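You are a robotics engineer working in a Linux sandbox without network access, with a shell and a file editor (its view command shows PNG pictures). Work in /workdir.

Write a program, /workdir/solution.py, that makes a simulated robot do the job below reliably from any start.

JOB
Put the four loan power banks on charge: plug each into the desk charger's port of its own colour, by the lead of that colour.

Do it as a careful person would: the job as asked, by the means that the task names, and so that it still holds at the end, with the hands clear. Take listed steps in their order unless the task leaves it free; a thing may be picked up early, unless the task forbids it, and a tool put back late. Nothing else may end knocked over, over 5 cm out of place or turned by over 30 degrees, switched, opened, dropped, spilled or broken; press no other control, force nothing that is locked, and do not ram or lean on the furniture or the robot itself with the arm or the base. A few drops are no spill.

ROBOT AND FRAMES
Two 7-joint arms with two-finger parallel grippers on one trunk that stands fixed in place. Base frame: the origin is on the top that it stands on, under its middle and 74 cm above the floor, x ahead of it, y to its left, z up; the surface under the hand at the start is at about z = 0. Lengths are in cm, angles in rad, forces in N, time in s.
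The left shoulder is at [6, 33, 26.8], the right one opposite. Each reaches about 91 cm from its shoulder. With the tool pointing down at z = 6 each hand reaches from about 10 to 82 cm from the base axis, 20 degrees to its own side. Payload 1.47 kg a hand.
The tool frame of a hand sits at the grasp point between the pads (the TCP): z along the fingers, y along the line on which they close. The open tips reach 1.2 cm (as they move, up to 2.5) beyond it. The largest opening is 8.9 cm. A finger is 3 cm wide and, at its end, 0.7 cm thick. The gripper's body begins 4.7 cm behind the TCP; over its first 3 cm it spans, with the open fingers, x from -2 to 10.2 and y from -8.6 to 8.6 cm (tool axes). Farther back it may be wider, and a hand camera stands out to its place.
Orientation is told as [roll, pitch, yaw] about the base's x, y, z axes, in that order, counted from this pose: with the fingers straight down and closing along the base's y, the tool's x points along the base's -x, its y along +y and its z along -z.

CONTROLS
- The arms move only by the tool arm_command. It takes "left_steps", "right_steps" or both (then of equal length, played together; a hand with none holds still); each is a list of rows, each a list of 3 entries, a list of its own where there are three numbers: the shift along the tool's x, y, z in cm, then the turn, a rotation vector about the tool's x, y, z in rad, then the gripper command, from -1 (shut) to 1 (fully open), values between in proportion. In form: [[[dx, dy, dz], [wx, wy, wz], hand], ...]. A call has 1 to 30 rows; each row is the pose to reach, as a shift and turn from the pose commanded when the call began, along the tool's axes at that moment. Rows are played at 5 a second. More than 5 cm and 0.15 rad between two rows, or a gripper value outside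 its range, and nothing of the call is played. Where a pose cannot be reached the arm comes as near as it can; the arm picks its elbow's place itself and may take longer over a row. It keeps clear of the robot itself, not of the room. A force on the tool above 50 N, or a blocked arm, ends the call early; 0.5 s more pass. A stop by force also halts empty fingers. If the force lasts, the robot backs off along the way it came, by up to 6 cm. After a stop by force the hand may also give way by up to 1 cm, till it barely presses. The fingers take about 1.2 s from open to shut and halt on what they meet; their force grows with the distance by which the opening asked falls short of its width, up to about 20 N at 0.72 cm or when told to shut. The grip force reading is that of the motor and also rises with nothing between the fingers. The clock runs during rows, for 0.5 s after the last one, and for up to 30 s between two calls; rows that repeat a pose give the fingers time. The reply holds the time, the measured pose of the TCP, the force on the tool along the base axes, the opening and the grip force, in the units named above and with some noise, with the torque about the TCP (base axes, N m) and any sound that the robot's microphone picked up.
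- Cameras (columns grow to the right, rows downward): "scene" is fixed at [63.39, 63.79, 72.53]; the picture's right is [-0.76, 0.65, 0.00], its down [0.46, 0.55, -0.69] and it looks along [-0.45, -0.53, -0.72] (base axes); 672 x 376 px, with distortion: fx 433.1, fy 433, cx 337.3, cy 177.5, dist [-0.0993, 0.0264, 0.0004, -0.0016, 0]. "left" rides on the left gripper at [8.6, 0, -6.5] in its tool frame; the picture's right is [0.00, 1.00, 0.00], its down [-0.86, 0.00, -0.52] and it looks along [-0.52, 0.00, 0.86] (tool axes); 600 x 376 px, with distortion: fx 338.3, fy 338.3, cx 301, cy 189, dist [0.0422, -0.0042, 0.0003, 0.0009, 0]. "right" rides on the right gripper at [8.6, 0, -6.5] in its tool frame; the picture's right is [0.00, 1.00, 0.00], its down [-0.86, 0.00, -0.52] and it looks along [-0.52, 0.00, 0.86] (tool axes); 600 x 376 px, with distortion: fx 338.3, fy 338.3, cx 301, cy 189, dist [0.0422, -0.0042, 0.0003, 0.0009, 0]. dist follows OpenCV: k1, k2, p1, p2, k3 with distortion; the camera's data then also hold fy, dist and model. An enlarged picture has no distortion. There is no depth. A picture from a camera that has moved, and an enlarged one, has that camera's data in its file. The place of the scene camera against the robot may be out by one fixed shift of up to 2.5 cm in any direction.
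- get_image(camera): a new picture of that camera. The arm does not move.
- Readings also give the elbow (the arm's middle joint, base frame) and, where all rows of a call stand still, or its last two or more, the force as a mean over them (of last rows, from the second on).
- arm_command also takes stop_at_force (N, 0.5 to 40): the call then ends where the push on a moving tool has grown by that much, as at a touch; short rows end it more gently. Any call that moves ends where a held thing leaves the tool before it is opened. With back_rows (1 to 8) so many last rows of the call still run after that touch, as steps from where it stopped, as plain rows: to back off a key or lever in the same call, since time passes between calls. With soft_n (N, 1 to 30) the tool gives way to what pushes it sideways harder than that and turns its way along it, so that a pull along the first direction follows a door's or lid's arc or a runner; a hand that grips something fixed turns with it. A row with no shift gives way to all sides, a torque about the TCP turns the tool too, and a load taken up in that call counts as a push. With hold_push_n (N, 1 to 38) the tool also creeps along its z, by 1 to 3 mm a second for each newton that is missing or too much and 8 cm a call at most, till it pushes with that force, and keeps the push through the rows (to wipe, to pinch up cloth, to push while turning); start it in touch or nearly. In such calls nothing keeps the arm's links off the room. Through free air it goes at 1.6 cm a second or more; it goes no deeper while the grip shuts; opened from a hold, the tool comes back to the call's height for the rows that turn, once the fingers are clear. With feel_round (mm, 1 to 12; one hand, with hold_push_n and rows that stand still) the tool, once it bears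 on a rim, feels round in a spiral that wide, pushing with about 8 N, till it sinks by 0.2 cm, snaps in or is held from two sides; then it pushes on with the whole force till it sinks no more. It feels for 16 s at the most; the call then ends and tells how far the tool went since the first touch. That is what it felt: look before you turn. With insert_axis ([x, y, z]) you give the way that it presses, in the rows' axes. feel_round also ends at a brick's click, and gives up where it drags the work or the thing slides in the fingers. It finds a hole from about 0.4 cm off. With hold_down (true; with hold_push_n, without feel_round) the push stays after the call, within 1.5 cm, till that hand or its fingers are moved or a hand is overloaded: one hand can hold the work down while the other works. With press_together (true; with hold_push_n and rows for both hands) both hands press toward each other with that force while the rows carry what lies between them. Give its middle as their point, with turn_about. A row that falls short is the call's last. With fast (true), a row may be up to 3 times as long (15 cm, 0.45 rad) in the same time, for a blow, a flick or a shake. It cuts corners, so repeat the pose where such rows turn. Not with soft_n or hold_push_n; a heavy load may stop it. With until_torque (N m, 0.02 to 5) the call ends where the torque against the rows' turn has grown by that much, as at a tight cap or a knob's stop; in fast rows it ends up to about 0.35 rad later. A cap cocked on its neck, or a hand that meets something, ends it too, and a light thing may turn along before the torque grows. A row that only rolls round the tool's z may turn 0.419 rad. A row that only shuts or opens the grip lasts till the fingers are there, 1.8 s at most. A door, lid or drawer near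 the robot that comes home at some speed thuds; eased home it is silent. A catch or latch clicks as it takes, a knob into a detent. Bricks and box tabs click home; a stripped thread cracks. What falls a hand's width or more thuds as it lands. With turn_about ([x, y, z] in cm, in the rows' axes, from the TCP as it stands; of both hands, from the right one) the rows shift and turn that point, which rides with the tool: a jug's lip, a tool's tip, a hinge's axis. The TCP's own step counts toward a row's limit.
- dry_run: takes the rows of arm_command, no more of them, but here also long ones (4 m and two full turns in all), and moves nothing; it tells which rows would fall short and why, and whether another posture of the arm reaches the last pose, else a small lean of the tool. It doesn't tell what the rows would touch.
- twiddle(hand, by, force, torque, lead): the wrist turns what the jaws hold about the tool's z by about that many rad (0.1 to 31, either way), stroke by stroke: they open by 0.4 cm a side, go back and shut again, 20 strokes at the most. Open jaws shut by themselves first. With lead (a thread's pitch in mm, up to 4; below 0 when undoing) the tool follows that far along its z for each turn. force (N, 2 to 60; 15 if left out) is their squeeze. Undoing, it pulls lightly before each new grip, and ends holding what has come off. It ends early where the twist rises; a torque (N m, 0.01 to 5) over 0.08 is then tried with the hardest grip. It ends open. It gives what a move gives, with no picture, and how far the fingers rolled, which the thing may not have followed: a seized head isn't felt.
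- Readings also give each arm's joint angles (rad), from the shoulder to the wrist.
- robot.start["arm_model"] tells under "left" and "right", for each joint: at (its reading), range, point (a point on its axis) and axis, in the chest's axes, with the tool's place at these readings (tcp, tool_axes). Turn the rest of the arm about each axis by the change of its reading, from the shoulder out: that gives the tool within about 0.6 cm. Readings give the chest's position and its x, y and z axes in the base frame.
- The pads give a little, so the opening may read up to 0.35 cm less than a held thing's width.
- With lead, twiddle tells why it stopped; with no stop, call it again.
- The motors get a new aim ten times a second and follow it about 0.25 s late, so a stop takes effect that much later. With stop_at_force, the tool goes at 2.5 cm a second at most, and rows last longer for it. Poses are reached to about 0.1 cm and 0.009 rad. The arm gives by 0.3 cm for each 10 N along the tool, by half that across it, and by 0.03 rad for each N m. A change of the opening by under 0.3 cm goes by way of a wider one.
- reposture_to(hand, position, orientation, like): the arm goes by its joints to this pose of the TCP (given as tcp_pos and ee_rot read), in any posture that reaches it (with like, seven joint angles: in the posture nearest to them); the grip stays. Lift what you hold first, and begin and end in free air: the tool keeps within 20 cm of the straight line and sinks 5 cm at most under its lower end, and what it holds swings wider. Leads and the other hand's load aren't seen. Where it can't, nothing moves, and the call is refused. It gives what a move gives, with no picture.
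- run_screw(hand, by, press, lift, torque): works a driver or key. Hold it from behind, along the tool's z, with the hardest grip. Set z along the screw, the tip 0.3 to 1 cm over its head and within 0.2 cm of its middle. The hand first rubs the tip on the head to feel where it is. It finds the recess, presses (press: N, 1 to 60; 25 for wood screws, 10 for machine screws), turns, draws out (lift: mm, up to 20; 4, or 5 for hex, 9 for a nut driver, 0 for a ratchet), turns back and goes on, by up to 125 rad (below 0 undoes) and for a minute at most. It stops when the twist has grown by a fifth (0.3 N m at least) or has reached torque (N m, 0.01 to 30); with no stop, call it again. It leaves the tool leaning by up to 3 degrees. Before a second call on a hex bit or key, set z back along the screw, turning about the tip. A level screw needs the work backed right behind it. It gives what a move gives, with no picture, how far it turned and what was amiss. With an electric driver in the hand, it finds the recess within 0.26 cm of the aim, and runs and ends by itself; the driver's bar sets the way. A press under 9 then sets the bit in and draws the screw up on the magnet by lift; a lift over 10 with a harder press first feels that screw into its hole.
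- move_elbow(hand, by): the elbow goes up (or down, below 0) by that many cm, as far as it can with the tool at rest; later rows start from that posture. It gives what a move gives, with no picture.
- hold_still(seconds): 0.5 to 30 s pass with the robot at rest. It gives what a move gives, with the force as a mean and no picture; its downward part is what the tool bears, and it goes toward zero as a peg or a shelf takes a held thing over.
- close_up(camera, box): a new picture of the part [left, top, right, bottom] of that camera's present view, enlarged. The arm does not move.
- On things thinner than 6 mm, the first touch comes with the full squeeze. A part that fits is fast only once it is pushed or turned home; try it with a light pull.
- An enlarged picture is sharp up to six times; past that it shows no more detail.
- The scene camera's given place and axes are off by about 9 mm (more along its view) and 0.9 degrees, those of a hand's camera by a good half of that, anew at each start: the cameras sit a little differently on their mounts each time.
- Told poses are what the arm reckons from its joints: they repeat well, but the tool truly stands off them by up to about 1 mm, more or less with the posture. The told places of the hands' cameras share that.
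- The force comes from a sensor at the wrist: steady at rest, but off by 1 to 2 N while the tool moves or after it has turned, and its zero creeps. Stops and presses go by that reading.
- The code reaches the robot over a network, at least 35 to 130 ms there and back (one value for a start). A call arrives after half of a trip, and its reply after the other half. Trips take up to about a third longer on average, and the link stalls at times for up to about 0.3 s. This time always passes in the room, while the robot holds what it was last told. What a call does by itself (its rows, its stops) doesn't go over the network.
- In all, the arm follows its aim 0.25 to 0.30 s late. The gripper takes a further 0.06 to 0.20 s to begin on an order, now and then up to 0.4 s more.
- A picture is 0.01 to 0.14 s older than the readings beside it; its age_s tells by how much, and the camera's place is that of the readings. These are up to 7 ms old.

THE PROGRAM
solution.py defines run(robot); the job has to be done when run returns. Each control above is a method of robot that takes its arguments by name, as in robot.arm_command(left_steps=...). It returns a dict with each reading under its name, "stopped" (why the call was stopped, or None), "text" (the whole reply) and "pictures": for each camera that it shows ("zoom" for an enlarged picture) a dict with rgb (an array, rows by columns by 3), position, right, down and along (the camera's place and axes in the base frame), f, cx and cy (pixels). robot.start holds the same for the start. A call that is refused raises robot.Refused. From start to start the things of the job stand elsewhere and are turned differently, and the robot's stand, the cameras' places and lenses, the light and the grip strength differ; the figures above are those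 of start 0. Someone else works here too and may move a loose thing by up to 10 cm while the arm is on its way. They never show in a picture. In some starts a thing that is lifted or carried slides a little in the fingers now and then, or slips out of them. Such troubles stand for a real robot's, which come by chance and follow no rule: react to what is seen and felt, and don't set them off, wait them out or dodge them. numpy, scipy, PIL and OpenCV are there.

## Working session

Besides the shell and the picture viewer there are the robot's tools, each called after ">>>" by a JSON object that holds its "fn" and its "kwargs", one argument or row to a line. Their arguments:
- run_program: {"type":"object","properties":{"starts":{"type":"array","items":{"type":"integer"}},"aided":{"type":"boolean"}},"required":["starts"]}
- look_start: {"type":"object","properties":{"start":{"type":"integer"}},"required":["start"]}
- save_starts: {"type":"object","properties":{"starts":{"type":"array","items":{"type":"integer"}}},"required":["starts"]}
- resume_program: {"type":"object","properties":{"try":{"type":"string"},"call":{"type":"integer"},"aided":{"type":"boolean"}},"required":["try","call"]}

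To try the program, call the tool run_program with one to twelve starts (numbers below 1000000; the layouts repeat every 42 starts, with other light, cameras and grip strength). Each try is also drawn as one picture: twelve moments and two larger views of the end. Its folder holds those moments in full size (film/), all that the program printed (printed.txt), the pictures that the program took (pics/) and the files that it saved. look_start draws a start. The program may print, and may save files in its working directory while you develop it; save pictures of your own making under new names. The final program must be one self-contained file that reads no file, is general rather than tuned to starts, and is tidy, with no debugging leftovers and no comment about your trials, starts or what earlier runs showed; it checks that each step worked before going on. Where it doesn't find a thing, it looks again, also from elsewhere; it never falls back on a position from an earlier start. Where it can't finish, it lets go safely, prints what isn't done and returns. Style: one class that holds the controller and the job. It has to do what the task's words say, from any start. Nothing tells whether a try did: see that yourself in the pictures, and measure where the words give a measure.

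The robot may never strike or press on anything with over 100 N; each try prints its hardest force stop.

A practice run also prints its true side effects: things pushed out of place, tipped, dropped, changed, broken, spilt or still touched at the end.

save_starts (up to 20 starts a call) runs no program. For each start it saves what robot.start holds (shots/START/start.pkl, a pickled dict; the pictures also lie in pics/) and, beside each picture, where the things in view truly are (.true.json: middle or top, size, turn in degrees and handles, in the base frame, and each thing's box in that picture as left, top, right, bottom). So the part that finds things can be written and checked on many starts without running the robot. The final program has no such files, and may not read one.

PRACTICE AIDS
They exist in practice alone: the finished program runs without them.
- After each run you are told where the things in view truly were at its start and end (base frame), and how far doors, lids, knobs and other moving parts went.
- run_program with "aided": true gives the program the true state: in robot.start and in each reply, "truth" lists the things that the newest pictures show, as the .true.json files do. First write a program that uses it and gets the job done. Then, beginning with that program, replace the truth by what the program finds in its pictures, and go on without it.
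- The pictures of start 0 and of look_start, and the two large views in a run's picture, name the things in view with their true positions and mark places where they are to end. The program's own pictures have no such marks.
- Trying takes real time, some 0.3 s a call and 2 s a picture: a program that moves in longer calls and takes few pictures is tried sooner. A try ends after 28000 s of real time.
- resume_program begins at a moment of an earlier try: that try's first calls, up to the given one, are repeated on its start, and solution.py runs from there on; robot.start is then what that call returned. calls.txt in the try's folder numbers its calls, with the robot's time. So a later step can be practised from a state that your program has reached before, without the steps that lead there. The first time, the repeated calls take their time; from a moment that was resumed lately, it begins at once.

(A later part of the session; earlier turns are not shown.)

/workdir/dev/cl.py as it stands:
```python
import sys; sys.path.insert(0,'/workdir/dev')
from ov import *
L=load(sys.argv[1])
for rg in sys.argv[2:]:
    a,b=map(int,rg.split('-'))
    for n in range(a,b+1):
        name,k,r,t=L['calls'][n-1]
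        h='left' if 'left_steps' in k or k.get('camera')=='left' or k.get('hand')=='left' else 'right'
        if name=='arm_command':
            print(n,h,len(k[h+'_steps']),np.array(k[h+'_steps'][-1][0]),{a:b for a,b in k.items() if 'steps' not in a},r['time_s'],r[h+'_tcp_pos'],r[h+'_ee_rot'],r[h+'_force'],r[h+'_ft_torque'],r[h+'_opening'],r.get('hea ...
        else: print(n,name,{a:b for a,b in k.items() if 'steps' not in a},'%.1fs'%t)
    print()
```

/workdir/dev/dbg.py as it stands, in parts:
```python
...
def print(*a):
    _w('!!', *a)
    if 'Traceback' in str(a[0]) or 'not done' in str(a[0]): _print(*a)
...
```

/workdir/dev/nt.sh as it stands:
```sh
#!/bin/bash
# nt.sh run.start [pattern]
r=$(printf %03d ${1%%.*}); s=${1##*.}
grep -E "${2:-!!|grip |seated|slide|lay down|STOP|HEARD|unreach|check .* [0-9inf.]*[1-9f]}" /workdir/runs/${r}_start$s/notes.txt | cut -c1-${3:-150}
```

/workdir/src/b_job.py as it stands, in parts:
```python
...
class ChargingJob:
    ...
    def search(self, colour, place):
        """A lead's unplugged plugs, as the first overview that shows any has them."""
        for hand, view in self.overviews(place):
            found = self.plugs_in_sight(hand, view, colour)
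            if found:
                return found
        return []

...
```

>>> {"fn": "run_program", "kwargs": {
  "starts": [316724,48302,2,44,86,128,61,118]
}}

```text
start 316724: the program ran to its end; ended at 451 s after 363 calls; force stops 0; side effects: none; picture: runs/042_start316724/film.png
truly, at the start (base frame, cm): blue charging lead middle [30.9, 29.3, 0.2]; wide blue plug middle [38.2, 38.8, 0.5], turned -52.0 degrees; small blue plug middle [41.7, 34.0, 0.4], turned -52.0 degrees; red charging lead middle [33.1, 14.6, 0.2]; wide red plug middle [32.2, 26.4, 0.5], turned -10.0 degrees; small red plug middle [38.1, 25.4, 0.4], turned -10.0 degrees; yellow charging lead middle [33.2, -12.8, 0.2]; wide yellow plug middle [37.2, -24.1, 0.5], turned -175.0 degrees; small yellow plug middle [31.2, -24.4, 0.4], turned -175.0 degrees; green charging lead middle [22.5, -49.1, 0.2]; wide green plug middle [31.4, -41.1, 0.5], turned -63.0 degrees; small green plug middle [34.0, -46.5, 0.4], turned -63.0 degrees
truly, at the end (base frame, cm): blue charging lead middle [30.2, -9.8, 1.8]; wide blue plug middle [41.8, -5.1, 4.2], turned -90.0 degrees; small blue plug middle [41.6, -14.5, 4.2], turned -90.0 degrees; red charging lead middle [35.2, 14.5, 3.1]; wide red plug middle [41.8, 1.7, 4.2], turned -90.0 degrees; small red plug middle [41.6, 23.5, 4.2], turned -90.0 degrees; yellow charging lead middle [32.3, 11.6, 2.1]; wide yellow plug middle [41.8, 5.1, 4.2], turned -90.0 degrees; small yellow plug middle [41.6, 14.5, 4.2], turned -90.0 degrees; green charging lead middle [30.7, -12.5, 1.6]; wide green plug middle [41.8, -1.7, 4.2], turned -90.0 degrees; small green plug middle [41.6, -23.5, 4.2], turned -90.0 degrees
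seated 8 real 670 cpu 14

start 48302: the program ran to its end; ended at 500 s after 428 calls; force stops 0; side effects: none; picture: runs/042_start48302/film.png
truly, at the start (base frame, cm): blue charging lead middle [30.9, 29.3, 0.2]; wide blue plug middle [38.2, 38.8, 0.5], turned -52.0 degrees; small blue plug middle [41.7, 34.0, 0.4], turned -52.0 degrees; red charging lead middle [33.1, 14.6, 0.2]; wide red plug middle [32.2, 26.4, 0.5], turned -10.0 degrees; small red plug middle [38.1, 25.4, 0.4], turned -10.0 degrees; yellow charging lead middle [33.2, -12.8, 0.2]; wide yellow plug middle [37.2, -24.1, 0.5], turned -175.0 degrees; small yellow plug middle [31.2, -24.4, 0.4], turned -175.0 degrees; green charging lead middle [22.5, -49.1, 0.2]; wide green plug middle [31.4, -41.1, 0.5], turned -63.0 degrees; small green plug middle [34.0, -46.5, 0.4], turned -63.0 degrees
truly, at the end (base frame, cm): blue charging lead middle [30.2, -9.7, 1.8]; wide blue plug middle [41.8, -5.1, 4.2], turned -90.0 degrees; small blue plug middle [41.6, -14.5, 4.2], turned -90.0 degrees; red charging lead middle [35.1, 14.5, 3.1]; wide red plug middle [41.8, 1.7, 4.2], turned -90.0 degrees; small red plug middle [41.6, 23.5, 4.2], turned -90.0 degrees; yellow charging lead middle [32.3, 11.7, 2.1]; wide yellow plug middle [41.8, 5.1, 4.2], turned -90.0 degrees; small yellow plug middle [41.6, 14.5, 4.2], turned -90.0 degrees; green charging lead middle [30.7, -12.5, 1.7]; wide green plug middle [41.8, -1.7, 4.2], turned -90.0 degrees; small green plug middle [41.6, -23.5, 4.2], turned -90.0 degrees
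seated 8 real 790 cpu 17

start 2: the program ran to its end; ended at 446 s after 360 calls; force stops 0; side effects: none; picture: runs/042_start2/film.png
truly, at the start (base frame, cm): blue charging lead middle [30.9, 29.3, 0.2]; wide blue plug middle [38.2, 38.8, 0.5], turned -52.0 degrees; small blue plug middle [41.7, 34.0, 0.4], turned -52.0 degrees; red charging lead middle [33.1, 14.6, 0.2]; wide red plug middle [32.2, 26.4, 0.5], turned -10.0 degrees; small red plug middle [38.1, 25.4, 0.4], turned -10.0 degrees; yellow charging lead middle [33.2, -12.8, 0.2]; wide yellow plug middle [37.2, -24.1, 0.5], turned -175.0 degrees; small yellow plug middle [31.2, -24.4, 0.4], turned -175.0 degrees; green charging lead middle [22.5, -49.1, 0.2]; wide green plug middle [31.4, -41.1, 0.5], turned -63.0 degrees; small green plug middle [34.0, -46.5, 0.4], turned -63.0 degrees
truly, at the end (base frame, cm): blue charging lead middle [30.2, -9.8, 1.8]; wide blue plug middle [41.8, -5.1, 4.2], turned -90.0 degrees; small blue plug middle [41.6, -14.6, 4.2], turned -90.0 degrees; red charging lead middle [34.7, 14.4, 3.0]; wide red plug middle [41.8, 1.7, 4.2], turned -90.0 degrees; small red plug middle [41.6, 23.5, 4.2], turned -90.0 degrees; yellow charging lead middle [32.3, 11.4, 2.1]; wide yellow plug middle [41.8, 5.1, 4.2], turned -90.0 degrees; small yellow plug middle [41.6, 14.5, 4.2], turned -90.0 degrees; green charging lead middle [30.7, -12.5, 1.6]; wide green plug middle [41.8, -1.7, 4.2], turned -90.0 degrees; small green plug middle [41.6, -23.5, 4.2], turned -90.0 degrees
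seated 8 real 656 cpu 15

start 44: the program ran to its end; ended at 430 s after 363 calls; force stops 0; side effects: none; picture: runs/042_start44/film.png
truly, at the start (base frame, cm): blue charging lead middle [30.9, 29.3, 0.2]; wide blue plug middle [38.1, 38.9, 0.5], turned -52.0 degrees; small blue plug middle [41.7, 34.0, 0.4], turned -52.0 degrees; red charging lead middle [33.0, 14.6, 0.2]; wide red plug middle [32.2, 26.4, 0.5], turned -10.0 degrees; small red plug middle [38.1, 25.4, 0.4], turned -10.0 degrees; yellow charging lead middle [33.2, -12.8, 0.2]; wide yellow plug middle [37.2, -24.1, 0.5], turned -175.0 degrees; small yellow plug middle [31.2, -24.4, 0.4], turned -175.0 degrees; green charging lead middle [22.5, -49.1, 0.2]; wide green plug middle [31.4, -41.1, 0.5], turned -63.0 degrees; small green plug middle [34.0, -46.5, 0.4], turned -63.0 degrees
truly, at the end (base frame, cm): blue charging lead middle [30.2, -9.8, 1.8]; wide blue plug middle [41.8, -5.1, 4.2], turned -90.0 degrees; small blue plug middle [41.6, -14.5, 4.2], turned -90.0 degrees; red charging lead middle [35.1, 14.5, 3.0]; wide red plug middle [41.8, 1.7, 4.2], turned -90.0 degrees; small red plug middle [41.6, 23.5, 4.2], turned -90.0 degrees; yellow charging lead middle [32.3, 11.7, 2.1]; wide yellow plug middle [41.8, 5.1, 4.2], turned -90.0 degrees; small yellow plug middle [41.6, 14.5, 4.2], turned -90.0 degrees; green charging lead middle [30.7, -12.5, 1.6]; wide green plug middle [41.8, -1.7, 4.2], turned -90.0 degrees; small green plug middle [41.6, -23.5, 4.2], turned -90.0 degrees
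seated 8 real 685 cpu 14

start 86: the program ran to its end; ended at 457 s after 362 calls; force stops 0; side effects: none; picture: runs/042_start86/film.png
truly, at the start (base frame, cm): blue charging lead middle [30.9, 29.3, 0.2]; wide blue plug middle [38.2, 38.8, 0.5], turned -52.0 degrees; small blue plug middle [41.7, 34.0, 0.4], turned -52.0 degrees; red charging lead middle [33.1, 14.6, 0.2]; wide red plug middle [32.2, 26.4, 0.5], turned -10.0 degrees; small red plug middle [38.1, 25.4, 0.4], turned -10.0 degrees; yellow charging lead middle [33.2, -12.8, 0.2]; wide yellow plug middle [37.2, -24.1, 0.5], turned -175.0 degrees; small yellow plug middle [31.2, -24.4, 0.4], turned -175.0 degrees; green charging lead middle [22.5, -49.1, 0.2]; wide green plug middle [31.4, -41.1, 0.5], turned -63.0 degrees; small green plug middle [34.0, -46.5, 0.4], turned -63.0 degrees
truly, at the end (base frame, cm): blue charging lead middle [30.2, -9.7, 1.8]; wide blue plug middle [41.8, -5.1, 4.2], turned -90.0 degrees; small blue plug middle [41.6, -14.5, 4.2], turned -90.0 degrees; red charging lead middle [35.0, 14.5, 3.0]; wide red plug middle [41.8, 1.7, 4.2], turned -90.0 degrees; small red plug middle [41.6, 23.5, 4.2], turned -90.0 degrees; yellow charging lead middle [32.3, 11.6, 2.1]; wide yellow plug middle [41.8, 5.1, 4.2], turned -90.0 degrees; small yellow plug middle [41.6, 14.5, 4.2], turned -90.0 degrees; green charging lead middle [30.7, -12.6, 1.6]; wide green plug middle [41.8, -1.7, 4.2], turned -90.0 degrees; small green plug middle [41.6, -23.5, 4.2], turned -90.0 degrees
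seated 8 real 710 cpu 15

start 128: the program ran to its end; ended at 450 s after 362 calls; force stops 0; side effects: none; picture: runs/042_start128/film.png
truly, at the start (base frame, cm): blue charging lead middle [30.9, 29.3, 0.2]; wide blue plug middle [38.2, 38.8, 0.5], turned -52.0 degrees; small blue plug middle [41.7, 34.0, 0.4], turned -52.0 degrees; red charging lead middle [33.1, 14.6, 0.2]; wide red plug middle [32.2, 26.4, 0.5], turned -10.0 degrees; small red plug middle [38.1, 25.4, 0.4], turned -10.0 degrees; yellow charging lead middle [33.2, -12.8, 0.2]; wide yellow plug middle [37.2, -24.1, 0.5], turned -175.0 degrees; small yellow plug middle [31.2, -24.4, 0.4], turned -175.0 degrees; green charging lead middle [22.5, -49.1, 0.2]; wide green plug middle [31.4, -41.1, 0.5], turned -63.0 degrees; small green plug middle [34.0, -46.5, 0.4], turned -63.0 degrees
truly, at the end (base frame, cm): blue charging lead middle [30.2, -9.8, 1.8]; wide blue plug middle [41.8, -5.1, 4.2], turned -90.0 degrees; small blue plug middle [41.6, -14.5, 4.2], turned -90.0 degrees; red charging lead middle [35.0, 14.5, 3.0]; wide red plug middle [41.8, 1.7, 4.2], turned -90.0 degrees; small red plug middle [41.6, 23.5, 4.2], turned -90.0 degrees; yellow charging lead middle [32.3, 11.7, 2.0]; wide yellow plug middle [41.8, 5.1, 4.2], turned -90.0 degrees; small yellow plug middle [41.6, 14.5, 4.2], turned -90.0 degrees; green charging lead middle [30.7, -12.5, 1.6]; wide green plug middle [41.8, -1.7, 4.2], turned -90.0 degrees; small green plug middle [41.6, -23.5, 4.2], turned -90.0 degrees
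seated 8 real 687 cpu 14

start 61: the program ran to its end; ended at 436 s after 358 calls; force stops 0; side effects: none; picture: runs/042_start61/film.png
truly, at the start (base frame, cm): blue charging lead middle [32.1, 57.3, 0.2]; wide blue plug middle [43.8, 54.6, 0.5], turned -118.0 degrees; small blue plug middle [40.9, 49.4, 0.4], turned -118.0 degrees; red charging lead middle [34.1, 19.0, 0.2]; wide red plug middle [31.1, 30.8, 0.5], turned 2.0 degrees; small red plug middle [37.1, 30.3, 0.4], turned -2.0 degrees; yellow charging lead middle [33.6, 7.5, 0.3]; wide yellow plug middle [33.1, -4.2, 0.5], turned 166.0 degrees; small yellow plug middle [27.5, -2.9, 0.4], turned 166.0 degrees; green charging lead middle [35.4, -33.0, 0.2]; wide green plug middle [47.4, -33.5, 0.5], turned -107.0 degrees; small green plug middle [45.5, -39.1, 0.4], turned -107.0 degrees
truly, at the end (base frame, cm): blue charging lead middle [30.3, -0.1, 1.8]; wide blue plug middle [41.8, 4.9, 4.2], turned -90.0 degrees; small blue plug middle [41.6, -4.5, 4.2], turned -90.0 degrees; red charging lead middle [35.4, 21.5, 2.7]; wide red plug middle [41.8, 11.7, 4.2], turned -90.0 degrees; small red plug middle [41.6, 33.5, 4.2], turned -90.0 degrees; yellow charging lead middle [33.8, 23.5, 2.0]; wide yellow plug middle [41.8, 15.1, 4.2], turned -90.0 degrees; small yellow plug middle [41.6, 24.5, 4.2], turned -90.0 degrees; green charging lead middle [30.7, -2.6, 1.7]; wide green plug middle [41.8, 8.3, 4.2], turned -90.0 degrees; small green plug middle [41.6, -13.5, 4.2], turned -90.0 degrees
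seated 8 real 645 cpu 17

start 118: the program ran to its end; ended at 660 s after 515 calls; force stops 0; side effects: none; picture: runs/042_start118/film.png
truly, at the start (base frame, cm): blue charging lead middle [41.2, 45.1, 0.2]; wide blue plug middle [52.9, 42.5, 0.5], turned -118.0 degrees; small blue plug middle [50.0, 37.2, 0.4], turned -118.0 degrees; red charging lead middle [33.0, 2.3, 0.2]; wide red plug middle [31.8, 9.4, 0.5], turned 27.0 degrees; small red plug middle [37.2, 12.0, 0.4], turned 27.0 degrees; yellow charging lead middle [25.3, -7.1, 0.2]; wide yellow plug middle [31.2, -17.5, 0.5], turned -165.0 degrees; small yellow plug middle [25.3, -18.9, 0.4], turned -165.0 degrees; green charging lead middle [32.9, -41.3, 0.2]; wide green plug middle [44.3, -37.5, 0.5], turned -87.0 degrees; small green plug middle [44.5, -43.5, 0.4], turned -87.0 degrees
truly, at the end (base frame, cm): blue charging lead middle [30.3, -10.1, 1.8]; wide blue plug middle [41.8, -5.1, 4.2], turned -90.0 degrees; small blue plug middle [41.6, -14.6, 4.2], turned -90.0 degrees; red charging lead middle [36.0, 15.7, 2.0]; wide red plug middle [41.8, 1.7, 4.2], turned -90.0 degrees; small red plug middle [41.6, 23.5, 4.2], turned 90.0 degrees; yellow charging lead middle [32.5, 11.2, 2.1]; wide yellow plug middle [41.8, 5.1, 4.2], turned -90.0 degrees; small yellow plug middle [41.6, 14.5, 4.2], turned -90.0 degrees; green charging lead middle [30.7, -12.4, 1.6]; wide green plug middle [41.8, -1.7, 4.2], turned -90.0 degrees; small green plug middle [41.6, -23.5, 4.2], turned -90.0 degrees
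seated 8 real 956 cpu 20
```

```bash
cd /workdir; python3 dev/story.py 42; dev/nt.sh 42.316724 "nose" 100; for s in 48302 2 44 86 128 61 118; do echo == $s; dev/nt.sh 42.$s "nose.*True" 100; done
```

```text
42_start118 660s: rs | 100:rw L x2.0 o1.61 h0.13 LAY | 122:TUG | 125: <attempt red failed: the fingers do not get down far enough> | 144:TUG | 149:rw L x3.5 o0.21 LAY | 174:rw L x0.8 o1.61 <RD pop> | rw | 189: <small red plug: it does not sit flush in its port> | 192:slide rs | 219:rs L x2.1 o1.25 LAY | 261:rs R x2.1 lean0.22 r0.65 z0.7 o0.88 h0.28 HAND1.27 IN | yw | ys | 343:gs R x0.8 r0.20 z0.3 o1.27 LAY | gw | 401:gs R x0.8 r-0.19 z0.2 o1.27 IN | 427:bw L x0.8 o1.61 LAY | bs | bw
42_start128 450s: rs | rw | yw | ys | 192:gw R x0.8 o1.59 LAY | gw | 248:gs R x0.8 r-0.17 z0.2 o1.29 IN | 274:bw L x0.8 o1.59 LAY | bs | bw
/042_start2 446s: rs | rw | yw | 164:ys R x0.8 r-0.15 z0.3 o1.28 IN | 189:gw R x0.8 o1.6 LAY | gw | 245:gs R x0.8 r-0.21 z0.3 o1.24 IN | 271:bw L x0.8 o1.6 LAY | bs | bw
start316724 451s: rs | rw | yw | 168:ys R x0.8 r-0.15 z0.2 o1.24 IN | 193:gw R x0.8 o1.6 LAY | gw | gs | 275:bw L x0.8 o1.6 LAY | bs | bw
042_start44 430s: rs | rw | yw | ys | 192:gw R x0.8 o1.58 LAY | gw | gs | 274:bw L x0.8 o1.58 LAY | 307:bs L x0.8 r-0.17 z0.3 o1.29 IN | bw
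_start48302 500s: rs(0, 0.3) | rw(0, 0.3) | yw | ys | 234:gw R x0.8 o1.61 LAY | gw | 290:gs R x0.8 r-0.21 z0.3 o1.27 IN | 316:bw L x0.8 r0.23 z0.5 o1.61 LAY | 342:bs L x0.8 lean0.07 r0.29 z0.4 o1.27 <P stopped in row 9 (left hand): the held thing left the tool; the comman> | 342: <attempt blue failed: the left hand did not get through: stopped in row 9> | 373:bs L x0.8 lean0.07 r0.31 z0.4 o1.27 IN | bw
042_start61 436s: rs | rw | ys | yw | 187:gs R x0.8 o1.29 LAY | gw | 247:gs R x0.8 r-0.18 z0.3 o1.29 IN | 273:bw L x0.8 o1.6 LAY | 306:bs L x0.8 r-0.17 z0.4 o1.22 IN | bw
042_start86 457s: rs | rw | yw | ys | 192:gw R x0.8 o1.6 LAY | gw | 248:gs R x0.8 r-0.20 z0.2 o1.27 IN | 274:bw L x0.8 o1.6 LAY | 307:bs L x0.8 lean0.07 r0.27 z0.4 o1.27 IN | bw
[74 74s] nose red small False
[103 109s] nose red wide False
[134 153s] nose yellow wide False
[161 189s] nose yellow small True
[163 194s] nose yellow small False
[218 275s] nose green wide False
[244 310s] nose green small False
[303 385s] nose blue small False
[332 420s] nose blue wide False
== 48302
[202 221s] nose yellow small True
== 2
== 44
[160 172s] nose yellow small True
== 86
[160 188s] nose yellow small True
== 128
[160 184s] nose yellow small True
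== 61
== 118
```

```bash
cd /workdir && for d in runs/0*; do n=${d##*start}; n=${n%%_*}; if [ $((n%42)) = 34 ] 2>/dev/null; then echo $d; fi; done; for r in 24 25 26 27 28 37 38 39 41; do python3 dev/story.py $r 2>/dev/null | python3 -c "
import sys,re
for l in sys.stdin:
    m=re.search(r'start(\d+)',l)
    if m and int(m.group(1))%42==34: print($r,l.strip())
"; done; python3 dev/cl.py 42.118 84-200
```

```text
runs/023_start76
runs/024_start118
runs/025_start118
runs/042_start118
24 24_start118 714s: rs | 104:rw R x2.0 o1.64 LAY | 130:rw L x0.8 o1.64 h0.13 <RD pop> | rw | 145: <small red plug: it does not sit flush in its port> | 184:yw R x0.8 o1.61 <yellow lead: the plug sits badly in the fingers> | 186:yw R x0.8 LAY | yw | ys | 281:gs R x0.8 o1.27 LAY | gw | gs | 363:bw L x0.8 o1.61 LAY | 395:bs L x0.8 r-0.19 z0.4 o1.25 IN | bw | 450:slide rs | 459:slide rs | 468:slide rs | 498:rs L x-1.4 m0.041 o1.27 h0.13 LAY | rs
25 25_start118 670s: 72:rs L x0.8 o1.27 <attempt red failed: X-DROP 5/5> | 98:rs L x0.8 o1.27 <attempt red failed: X-DROP 4/5> | 123:rs L x2.1 o1.25 LAY | 150:rw L x-1.4 o1.61 LAY | 172: <X-SLIDE 0.52 0.0> | rw | rs | yw | 268:ys R x0.8 o1.25 <attempt yellow failed: X-DROP 9/9> | ys | 323:gs R x0.8 o1.27 LAY | gw | 376:gs R x0.8 o1.27 <attempt green failed: X-DROP 5/5> | gs | 437:bw L x0.8 o1.61 LAY | 469:bs L x0.8 r-0.21 z0.5 o1.25 IN | 488: <X-SLIDE 0.00 2.5> | 491: <attempt blue failed: the fingers do not get down far enough> | 509: <X-SLIDE 0.00 0.5> | bw
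84 dry_run {} 0.2s
85 dry_run {} 0.2s
86 dry_run {} 0.2s
87 left 4 [-1.5   -7.51   4.995] {} 88.2 [39.22, 10.23, 10.99] [-0.002, 0.002, 2.012] [0.0, -0.3, -0.5] [0.1, 0.08, -0.01] 4.03   1.8s
88 close_up {'camera': 'left', 'box': [335, 112, 571, 260]} 0.7s
89 left 5 [-2.695 14.756  0.   ] {} 89.9 [24.65, 6.4, 10.99] [-0.005, 0.0, 1.655] [-0.1, -0.1, -0.2] [0.05, 0.08, -0.01] 4.03   1.3s
90 close_up {'camera': 'left', 'box': [47, 108, 281, 255]} 0.9s
91 left 3 [ 0.159 -7.647  0.   ] {} 91.2 [32.39, 6.89, 10.95] [-0.002, 0.0, 1.827] [0.1, -0.4, -0.4] [0.09, 0.1, -0.02] 4.03   1.0s
92 close_up {'camera': 'left', 'box': [203, 119, 420, 255]} 1.1s
93 left 3 [ 0.  0. -5.] {} 93.2 [32.32, 6.8, 16.01] [-0.004, 0.0, 1.827] [0.1, -0.1, 0.1] [0.07, 0.11, -0.02] 4.03   1.4s
94 reposture_to {'hand': 'left', 'position': [32.25113710064622, 6.947616125647976, 16.0], 'orientation': [0.0, 0.0, 1.8233902906360466], 'like': [0.7815981846210016, -0.3, -0.0, 2.2, -0.0, 1.2, -0.5366041783327447]} 1.3s
95 dry_run {} 0.2s
96 left 7 [-0.084 -0.    11.559] {} 96.1 [32.23, 6.99, 4.41] [0.0, -0.003, 1.819] [0.1, -0.4, -0.2] [0.1, 0.09, -0.01] 2.73   1.4s
97 left 9 [ 0.016 -0.003  1.788] {'stop_at_force': 4} 98.6 [32.26, 6.98, 2.77] [0.002, -0.005, 1.819] [-0.2, 0.9, 3.2] [0.05, 0.1, -0.01] 2.73   3.4s
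98 left 2 [0. 0. 0.] {} 100.2 [32.21, 6.93, 2.78] [0.0, 0.002, 1.817] [-1.5, -0.4, 4.1] [0.06, 0.12, 0.03] 1.61   5.2s
99 left 5 [ 0.     0.    -6.149] {} 101.9 [32.28, 6.95, 8.84] [0.0, 0.002, 1.819] [0.0, 0.3, 0.0] [-0.03, 0.0, -0.01] 1.61   3.8s
100 left 6 [-7.094  3.506  0.008] {'stop_at_force': 6} 106.1 [27.1, 13.0, 8.77] [0.0, 0.002, 1.819] [0.0, -0.1, 0.0] [0.03, 0.0, -0.01] 1.61   7.9s
101 left 11 [0.   0.   4.98] {'stop_at_force': 5} 108.9 [27.08, 12.98, 3.82] [0.0, 0.002, 1.819] [0.2, 0.0, 0.0] [-0.01, 0.03, -0.01] 1.61   6.3s
102 left 8 [0.   0.   1.24] {'stop_at_force': 3} 111.1 [27.11, 12.93, 2.81] [0.0, 0.002, 1.819] [0.0, 0.0, 0.0] [0.01, 0.01, 0.01] 1.61  stopped in row 8 (left hand): the force on the tool changed  4.1s
103 left 2 [0. 0. 0.] {} 112.3 [27.11, 12.94, 2.8] [0.0, 0.002, 1.819] [-0.2, 0.1, -0.4] [-0.01, -0.03, 0.01] 2.39   2.3s
104 left 9 [  0.25    0.    -13.188] {} 114.8 [27.18, 12.76, 15.99] [0.0, 0.002, 1.819] [-0.6, -0.3, -0.5] [0.05, -0.08, 0.0] 2.39   4.5s
105 reposture_to {'hand': 'left', 'position': [36.424856514620146, 20.03467207005185, 33.0], 'orientation': [0.0, 0.3999999999999999, 0.0], 'like': [0.4028380547994319, -0.3, -0.0, 2.2, -0.0, 1.2, -2.7387545987903614]} 2.4s
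106 left 2 [ 0.049  0.015 -0.001] {} 119.1 [36.41, 19.98, 33.0] [-0.004, 0.4, 0.0] [-0.2, -0.2, -0.3] [-0.03, -0.08, 0.0] 0.39   0.9s
107 get_image {'camera': 'left'} 1.3s
108 close_up {'camera': 'left', 'box': [213, 68, 313, 131]} 0.7s
109 reposture_to {'hand': 'left', 'position': [26.93250066148449, 16.749230169388888, 16.0], 'orientation': [0.0, 0.0, 1.2434270603775124], 'like': [0.6601476601039811, -0.3, -0.0, 2.2, -0.0, 1.2, -1.2380179331082994]} 1.9s
110 dry_run {} 0.2s
111 dry_run {} 0.2s
112 left 4 [-1.515 -7.51   4.95 ] {} 123.9 [34.57, 15.75, 11.03] [0.002, -0.002, 1.358] [0.0, 0.6, -0.4] [-0.1, -0.01, 0.01] 4.0   1.2s
113 close_up {'camera': 'left', 'box': [339, 35, 600, 198]} 0.8s
114 left 3 [0.618 7.624 0.   ] {} 125.3 [26.98, 16.72, 11.02] [-0.002, -0.002, 1.246] [-0.3, 0.4, -0.3] [-0.06, -0.08, 0.01] 4.0   1.0s
115 close_up {'camera': 'left', 'box': [193, 53, 433, 204]} 0.8s
116 left 3 [ 0.  0. -5.] {} 126.8 [26.94, 16.73, 16.07] [-0.003, -0.001, 1.244] [-0.2, 0.0, -0.4] [-0.02, -0.05, 0.02] 4.0   1.2s
117 reposture_to {'hand': 'left', 'position': [36.424856514620146, 20.03467207005185, 33.0], 'orientation': [0.0, 0.3999999999999999, 0.0], 'like': [0.4028380547994319, -0.3, -0.0, 2.2, -0.0, 1.2, -2.7387545987903614]} 2.2s
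118 left 2 [-0.018  0.035  0.057] {} 130.5 [36.41, 20.04, 32.95] [-0.002, 0.4, 0.005] [-0.4, 0.2, -0.6] [-0.07, -0.1, 0.02] 0.39   0.8s
119 get_image {'camera': 'left'} 0.9s
120 reposture_to {'hand': 'left', 'position': [29.22044406982709, 14.794060208873056, 16.0], 'orientation': [0.0, 0.0, -2.7687177826611205], 'like': [0.6649380659749597, -0.3, 0.0, 2.2, 0.0, 1.2, 1.0378129369036326]} 3.6s
121 dry_run {} 0.8s
122 get_image {'camera': 'left'} 0.7s
123 left 7 [-0.087 -0.264 11.59 ] {} 137.6 [29.07, 14.93, 4.39] [0.005, -0.007, -2.768] [-0.1, 0.2, -0.5] [-0.02, 0.01, 0.01] 2.13   1.4s
124 left 9 [ 0.034 -0.033  1.791] {'stop_at_force': 4} 139.5 [29.1, 14.92, 3.4] [0.006, -0.005, -2.768] [0.3, 0.1, 0.2] [0.0, 0.0, -0.01] 2.13  stopped in row 7 (left hand): the force on the tool changed  2.2s
125 left 2 [ 0.006  0.    -0.06 ] {} 140.6 [29.03, 15.01, 3.4] [0.006, -0.005, -2.768] [0.2, 0.0, -0.1] [0.01, 0.02, -0.01] 2.13   1.1s
126 left 7 [ -0.011   0.008 -12.539] {} 142.6 [29.07, 15.0, 16.0] [0.002, 0.002, -2.768] [0.2, -0.4, -0.2] [0.07, 0.03, -0.01] 2.13   1.9s
127 reposture_to {'hand': 'left', 'position': [36.424856514620146, 20.03467207005185, 33.0], 'orientation': [0.0, 0.3999999999999999, 0.0], 'like': [0.4028380547994319, -0.3, -0.0, 2.2, -0.0, 1.2, -2.7387545987903614]} 4.5s
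128 left 2 [ 0.057  0.075 -0.02 ] {} 148.4 [36.41, 20.05, 33.08] [-0.002, 0.398, -0.005] [-0.2, 0.2, -0.1] [-0.08, -0.13, 0.02] 0.44   0.9s
129 get_image {'camera': 'left'} 0.9s
130 close_up {'camera': 'left', 'box': [210, 67, 310, 130]} 0.7s
131 reposture_to {'hand': 'left', 'position': [26.928051365151887, 16.753019709705338, 16.0], 'orientation': [0.0, 0.0, 1.244498296031887], 'like': [0.6601376614702925, -0.3, -0.0, 2.2, -0.0, 1.2, -1.2369566960876133]} 2.1s
132 dry_run {} 0.8s
133 dry_run {} 0.2s
134 left 4 [-1.5  -7.48  5.04] {} 153.2 [34.56, 15.81, 10.94] [0.007, 0.0, 1.361] [0.0, -0.2, 0.3] [0.01, -0.04, 0.0] 4.03   1.2s
135 close_up {'camera': 'left', 'box': [339, 35, 600, 198]} 0.9s
136 left 3 [0.625 7.623 0.   ] {} 154.5 [26.98, 16.74, 10.97] [0.002, 0.0, 1.244] [0.0, 0.2, 0.0] [-0.05, -0.05, 0.0] 4.03   1.1s
137 close_up {'camera': 'left', 'box': [192, 54, 432, 204]} 0.8s
138 left 3 [ 0.  0. -5.] {} 156.1 [26.98, 16.69, 16.02] [0.002, 0.0, 1.244] [0.2, 0.0, -0.5] [-0.02, -0.03, -0.02] 4.03   1.1s
139 reposture_to {'hand': 'left', 'position': [36.424856514620146, 20.03467207005185, 33.0], 'orientation': [0.0, 0.3999999999999999, 0.0], 'like': [0.4028380547994319, -0.3, -0.0, 2.2, -0.0, 1.2, -2.7387545987903614]} 2.1s
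140 left 2 [ 0.001 -0.005  0.011] {} 159.8 [36.43, 20.03, 32.98] [0.007, 0.403, 0.002] [-0.4, 0.2, 0.4] [-0.08, -0.18, 0.02] 0.29   0.8s
141 get_image {'camera': 'left'} 1.3s
142 reposture_to {'hand': 'left', 'position': [30.620671503029357, 15.493987390252466, 16.0], 'orientation': [0.0, 0.0, -2.5693567242948507], 'like': [0.6180897211541492, -0.3, 0.0, 2.2, 0.0, 1.2, 1.1903256504490916]} 3.8s
143 dry_run {} 0.2s
144 get_image {'camera': 'left'} 1.1s
145 left 7 [-0.075 -0.318 11.601] {} 167.2 [30.35, 15.69, 4.4] [0.006, -0.005, -2.566] [0.3, 0.2, 0.1] [-0.01, 0.04, -0.01] 2.08   1.7s
146 left 9 [ 0.04  -0.012  1.794] {'stop_at_force': 4} 169.6 [30.43, 15.69, 2.59] [0.006, -0.005, -2.566] [-0.1, -0.4, 0.1] [0.05, -0.03, -0.01] 2.08   1.5s
147 left 2 [0. 0. 0.] {} 171.2 [30.43, 15.69, 2.59] [0.006, -0.005, -2.566] [0.2, -0.2, 0.2] [0.03, 0.03, -0.01] 0.21   3.3s
148 left 5 [ 0.    0.   -6.18] {} 172.9 [30.43, 15.75, 8.82] [0.006, -0.005, -2.566] [1.0, 0.7, -0.7] [0.06, -0.01, 0.0] 0.21   3.3s
149 left 10 [  5.337 -14.42   -0.028] {'stop_at_force': 6} 178.8 [28.11, 26.99, 8.8] [0.005, 0.003, -2.595] [2.1, -0.8, -1.5] [-0.06, -0.03, -0.04] 0.21  stopped in row 8 (left hand): the force on the tool changed  10.4s
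150 left 11 [0.   0.   4.98] {'stop_at_force': 5} 181.6 [27.86, 26.99, 3.79] [-0.003, 0.004, -2.587] [0.4, -0.4, 0.5] [0.06, 0.07, 0.0] 0.21   6.1s
151 left 8 [0.   0.   1.24] {'stop_at_force': 3} 183.8 [27.85, 26.99, 2.57] [-0.002, 0.002, -2.587] [-0.2, 0.2, 0.1] [-0.03, -0.02, 0.0] 0.21   3.9s
152 left 2 [0. 0. 0.] {} 185.4 [27.84, 26.99, 2.57] [-0.002, 0.004, -2.587] [-0.3, 0.0, -0.1] [-0.01, -0.03, 0.0] 3.41   3.0s
153 left 9 [  0.25   0.   -13.42] {} 187.9 [28.11, 27.08, 16.01] [0.002, -0.004, -2.587] [0.1, 0.6, -0.4] [-0.09, 0.0, 0.0] 3.41   4.8s
154 reposture_to {'hand': 'left', 'position': [36.424856514620146, 20.03467207005185, 33.0], 'orientation': [0.0, 0.3999999999999999, 0.0], 'like': [0.4028380547994319, -0.3, -0.0, 2.2, -0.0, 1.2, -2.7387545987903614]} 3.7s
155 left 2 [ 0.03  -0.025 -0.031] {} 193.6 [36.51, 19.96, 33.07] [0.002, 0.399, 0.002] [-0.3, 0.7, 0.2] [-0.17, -0.17, 0.06] 0.39   1.5s
156 get_image {'camera': 'left'} 0.7s
157 close_up {'camera': 'left', 'box': [259, 78, 359, 141]} 1.5s
158 reposture_to {'hand': 'left', 'position': [27.09778271923938, 20.787756635967373, 16.0], 'orientation': [0.0, 0.0, -0.2383802995298674], 'like': [0.5247154529030925, -0.3, -0.0, 2.2, -0.0, 1.2, -2.8]} 1.5s
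159 dry_run {} 0.3s
160 dry_run {} 0.3s
161 dry_run {} 0.3s
162 left 4 [-1.49  -7.51   4.988] {} 197.7 [26.77, 13.07, 11.01] [-0.002, 0.003, -0.473] [-0.7, 0.2, -0.2] [-0.1, -0.22, 0.02] 4.0   1.1s
163 close_up {'camera': 'left', 'box': [323, 22, 600, 195]} 1.9s
164 left 5 [ 3.521 14.581  0.   ] {} 199.4 [30.31, 27.7, 10.99] [-0.005, 0.004, 0.07] [0.1, 0.6, 0.1] [-0.15, -0.09, 0.03] 4.0   1.5s
165 close_up {'camera': 'left', 'box': [26, 7, 315, 187]} 1.0s
166 left 4 [ 3.722 -6.682  0.   ] {} 201.0 [27.06, 20.79, 11.0] [0.003, 0.002, -0.239] [-0.1, 0.8, 0.4] [-0.18, -0.13, 0.02] 4.0   1.2s
167 close_up {'camera': 'left', 'box': [198, 98, 421, 238]} 0.8s
168 left 3 [ 0.  0. -5.] {} 202.7 [27.1, 20.74, 16.04] [0.002, 0.002, -0.237] [-0.2, 0.6, -0.4] [-0.16, -0.15, 0.02] 4.0   1.3s
169 reposture_to {'hand': 'left', 'position': [27.163623195960284, 20.853475065360193, 16.0], 'orientation': [0.0, 0.0, -0.25554410731614086], 'like': [0.5210328552599461, -0.3, -0.0, 2.2, -0.0, 1.2, -2.8]} 0.7s
170 dry_run {} 0.9s
171 left 7 [-0.     0.01  11.576] {} 205.6 [27.21, 20.86, 4.38] [-0.002, -0.002, -0.257] [-0.3, 0.9, 0.3] [-0.18, -0.16, 0.03] 2.73   1.5s
172 left 9 [ 0.014 -0.004  1.787] {'stop_at_force': 4} 208.1 [27.16, 20.8, 2.7] [-0.002, -0.002, -0.257] [-0.1, -0.5, -0.5] [0.06, -0.02, 0.0] 2.73   1.4s
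173 left 2 [0. 0. 0.] {} 209.7 [27.18, 20.8, 2.6] [-0.002, -0.002, -0.257] [-0.3, 0.1, 0.2] [-0.01, -0.05, 0.0] 1.61   1.6s
174 left 15 [-14.364 -16.051  -3.789] {} 213.3 [37.01, 1.66, 6.48] [-0.008, 0.035, 0.003] [-0.3, -0.2, -0.3] [0.04, -0.03, 0.0] 1.61 pop  7.0s
175 close_up {'camera': 'left', 'box': [195, 202, 438, 354]} 1.1s
176 close_up {'camera': 'left', 'box': [193, 203, 437, 356]} 0.7s
177 left 3 [-1.235 -0.048  0.024] {} 214.8 [38.26, 1.68, 6.46] [-0.002, -0.006, 0.003] [-0.4, -0.1, -0.2] [0.02, -0.03, 0.0] 1.61   2.8s
178 close_up {'camera': 'left', 'box': [261, 313, 361, 376]} 1.4s
179 left 2 [-0.594  0.059  0.002] {} 216.0 [38.84, 1.72, 6.43] [-0.002, -0.006, 0.003] [-0.4, -0.1, -0.7] [0.03, -0.04, -0.01] 1.61   2.3s
180 left 20 [-2.802  0.     0.01 ] {'stop_at_force': 18} 220.3 [40.5, 1.69, 6.33] [0.0, 0.007, -0.002] [-2.0, 0.1, -0.1] [0.01, 0.05, 0.01] 1.61 snap stopped in row 18 (left hand): the force on the tool changed 8.9s
181 left 2 [0. 0. 0.] {} 221.5 [40.49, 1.69, 6.46] [0.002, -0.002, 0.005] [-0.2, -0.4, 0.7] [0.03, 0.03, -0.01] 2.39   2.0s
182 left 7 [ 0.224 -0.004 -9.598] {} 223.6 [40.28, 1.67, 16.03] [0.002, -0.004, 0.005] [0.5, 0.2, 0.3] [-0.03, 0.08, 0.0] 2.39   3.0s
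183 reposture_to {'hand': 'left', 'position': [43.46874432032869, 3.052809846473706, 29.19279878790806], 'orientation': [0.0, 0.3999999999999999, 0.25], 'like': [0.6742882825009966, -0.3, -0.0, 2.2, -0.0, 1.2, -2.2173043710887965]} 1.5s
184 left 2 [0.009 0.059 0.023] {} 226.5 [43.43, 3.06, 29.2] [-0.005, 0.403, 0.248] [0.4, -0.2, 0.5] [0.02, 0.03, -0.01] 0.39   0.8s
185 close_up {'camera': 'left', 'box': [459, 188, 564, 253]} 1.2s
186 close_up {'camera': 'left', 'box': [247, 132, 352, 198]} 0.6s
187 reposture_to {'hand': 'left', 'position': [43.41450112573708, 24.052739791019725, 29.19279878790806], 'orientation': [0.0, 0.3999999999999999, 0.25], 'like': [0.23473055825819086, -0.3, -0.0, 2.2, -0.0, 1.2, -2.6568620953316024]} 1.2s
188 close_up {'camera': 'left', 'box': [256, 134, 357, 197]} 0.7s
189 close_up {'camera': 'left', 'box': [27, 68, 142, 140]} 0.7s
190 reposture_to {'hand': 'left', 'position': [36.424856514620146, 20.03467207005185, 33.0], 'orientation': [0.0, 0.3999999999999999, 0.0], 'like': [0.4028380547994319, -0.3, -0.0, 2.2, -0.0, 1.2, -2.7387545987903614]} 1.6s
191 get_image {'camera': 'left'} 0.8s
192 close_up {'camera': 'left', 'box': [211, 185, 311, 248]} 0.7s
193 reposture_to {'hand': 'left', 'position': [40.637153534542314, 15.059709924586834, 16.0], 'orientation': [0.0, 0.0, 0.002583012138555052], 'like': [0.47790373606003933, -0.3, -0.0, 2.2, -0.0, 1.2, -2.661105905391199]} 1.4s
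194 left 3 [-0.017  0.05   5.   ] {} 235.3 [40.63, 15.12, 10.97] [0.004, -0.003, -0.003] [0.2, -0.4, 0.4] [0.05, 0.03, 0.0] 0.39   0.7s
195 left 16 [ 0.004 -0.027  7.061] {'stop_at_force': 5} 239.1 [40.71, 15.06, 3.94] [0.004, -0.004, 0.005] [0.1, 0.2, 0.0] [-0.03, 0.02, 0.0] 0.39   2.6s
196 left 12 [ 0.023 -0.001  1.053] {'stop_at_force': 2} 241.7 [40.66, 15.04, 3.24] [0.004, -0.004, 0.005] [0.0, 0.1, 0.3] [-0.01, -0.01, 0.0] 0.39  stopped in row 10 (left hand): the force on the tool changed 4.3s
197 left 14 [ 2.68   0.001 -0.001] {'hold_push_n': 3} 245.1 [38.03, 15.03, 3.22] [0.002, -0.007, 0.004] [1.7, 0.3, 2.4] [0.01, -0.01, 0.01] 0.36   5.6s
198 left 7 [ -0.089   0.026 -12.78 ] {} 247.1 [38.05, 15.14, 15.97] [-0.004, -0.002, 0.004] [-0.2, 0.2, -0.2] [-0.03, -0.03, 0.01] 0.39   1.3s
199 reposture_to {'hand': 'left', 'position': [36.424856514620146, 20.03467207005185, 33.0], 'orientation': [0.0, 0.3999999999999999, 0.0], 'like': [0.4028380547994319, -0.3, -0.0, 2.2, -0.0, 1.2, -2.7387545987903614]} 1.6s
200 get_image {'camera': 'left'} 0.9s
```

View /workdir/runs/042_start118/film.png

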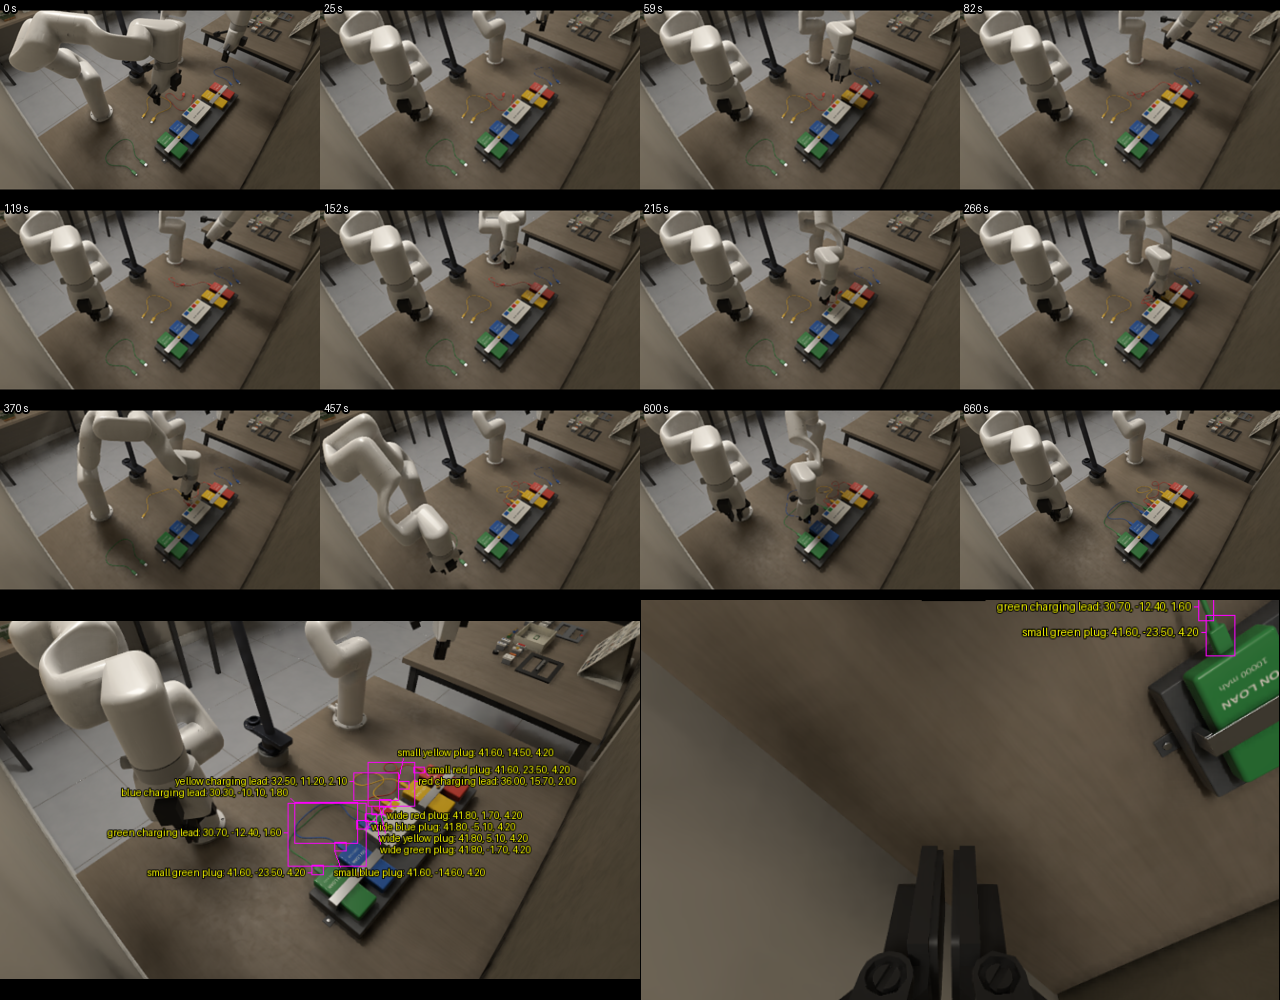

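```bash
cd /workdir && ls runs/042_start118/pics | head -100 | tr '\n' ' '; cat dev/ovs.py; python3 dev/ovs.py 4 0.6 42.118:55-200
```

```text
000_left.json 000_left.png 000_right.json 000_right.png 000_scene.json 000_scene.png 003_zoom.json 003_zoom.png 007_zoom.json 007_zoom.png 010_zoom.json 010_zoom.png 015_zoom.json 015_zoom.png 017_zoom.json 017_zoom.png 020_right.json 020_right.png 023_right.json 023_right.png 024_zoom.json 024_zoom.png 025_zoom.json 025_zoom.png 026_zoom.json 026_zoom.png 027_zoom.json 027_zoom.png 028_zoom.json 028_zoom.png 029_zoom.json 029_zoom.png 033_zoom.json 033_zoom.png 037_zoom.json 037_zoom.png 040_zoom.json 040_zoom.png 045_zoom.json 045_zoom.png 047_zoom.json 047_zoom.png 050_left.json 050_left.png 053_left.json 053_left.png 054_zoom.json 054_zoom.png 055_zoom.json 055_zoom.png 056_zoom.json 056_zoom.png 057_zoom.json 057_zoom.png 058_left.json 058_left.png 059_zoom.json 059_zoom.png 060_zoom.json 060_zoom.png 068_zoom.json 068_zoom.png 070_zoom.json 070_zoom.png 072_zoom.json 072_zoom.png 082_zoom.json 082_zoom.png 083_zoom.json 083_zoom.png 086_zoom.json 086_zoom.png 095_left.json 095_left.png 096_zoom.json 096_zoom.png 103_zoom.json 103_zoom.png 105_zoom.json 105_zoom.png 107_zoom.json 107_zoom.png 127_left.json 127_left.png 128_zoom.json 128_zoom.png 133_zoom.json 133_zoom.png 135_zoom.json 135_zoom.png 140_left.json 140_left.png 144_left.json 144_left.png 152_left.json 152_left.png 153_zoom.json 153_zoom.png 159_zoom.json 159_zoom.png """ovs.py out cols scale run:a-b ... : overview pictures, cropped"""
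import sys; sys.path.insert(0,'/workdir/dev')
from ov import *
ims=[];names=[]
for a in sys.argv[3:]:
    run,r=a.split(':'); lo,hi=map(int,r.split('-')); L=load(run)
    for n in range(lo,min(hi,len(L['calls']))+1):
        if L['calls'][n-1][0]=='get_image': ims.append(pic(L,n)[:300]); names.append(f'{run}:{n}')
mont(ims,int(sys.argv[1]),'/workdir/v/t.png',float(sys.argv[2]),names); print(names)
['42.118:81', '42.118:107', '42.118:119', '42.118:122', '42.118:129', '42.118:141', '42.118:144', '42.118:156', '42.118:191', '42.118:200']
```

```bash
cd /workdir && python3 dev/ovs.py 3 0.9 42.118:50-200
```

```text
['42.118:51', '42.118:81', '42.118:107', '42.118:119', '42.118:122', '42.118:129', '42.118:141', '42.118:144', '42.118:156', '42.118:191', '42.118:200']
```

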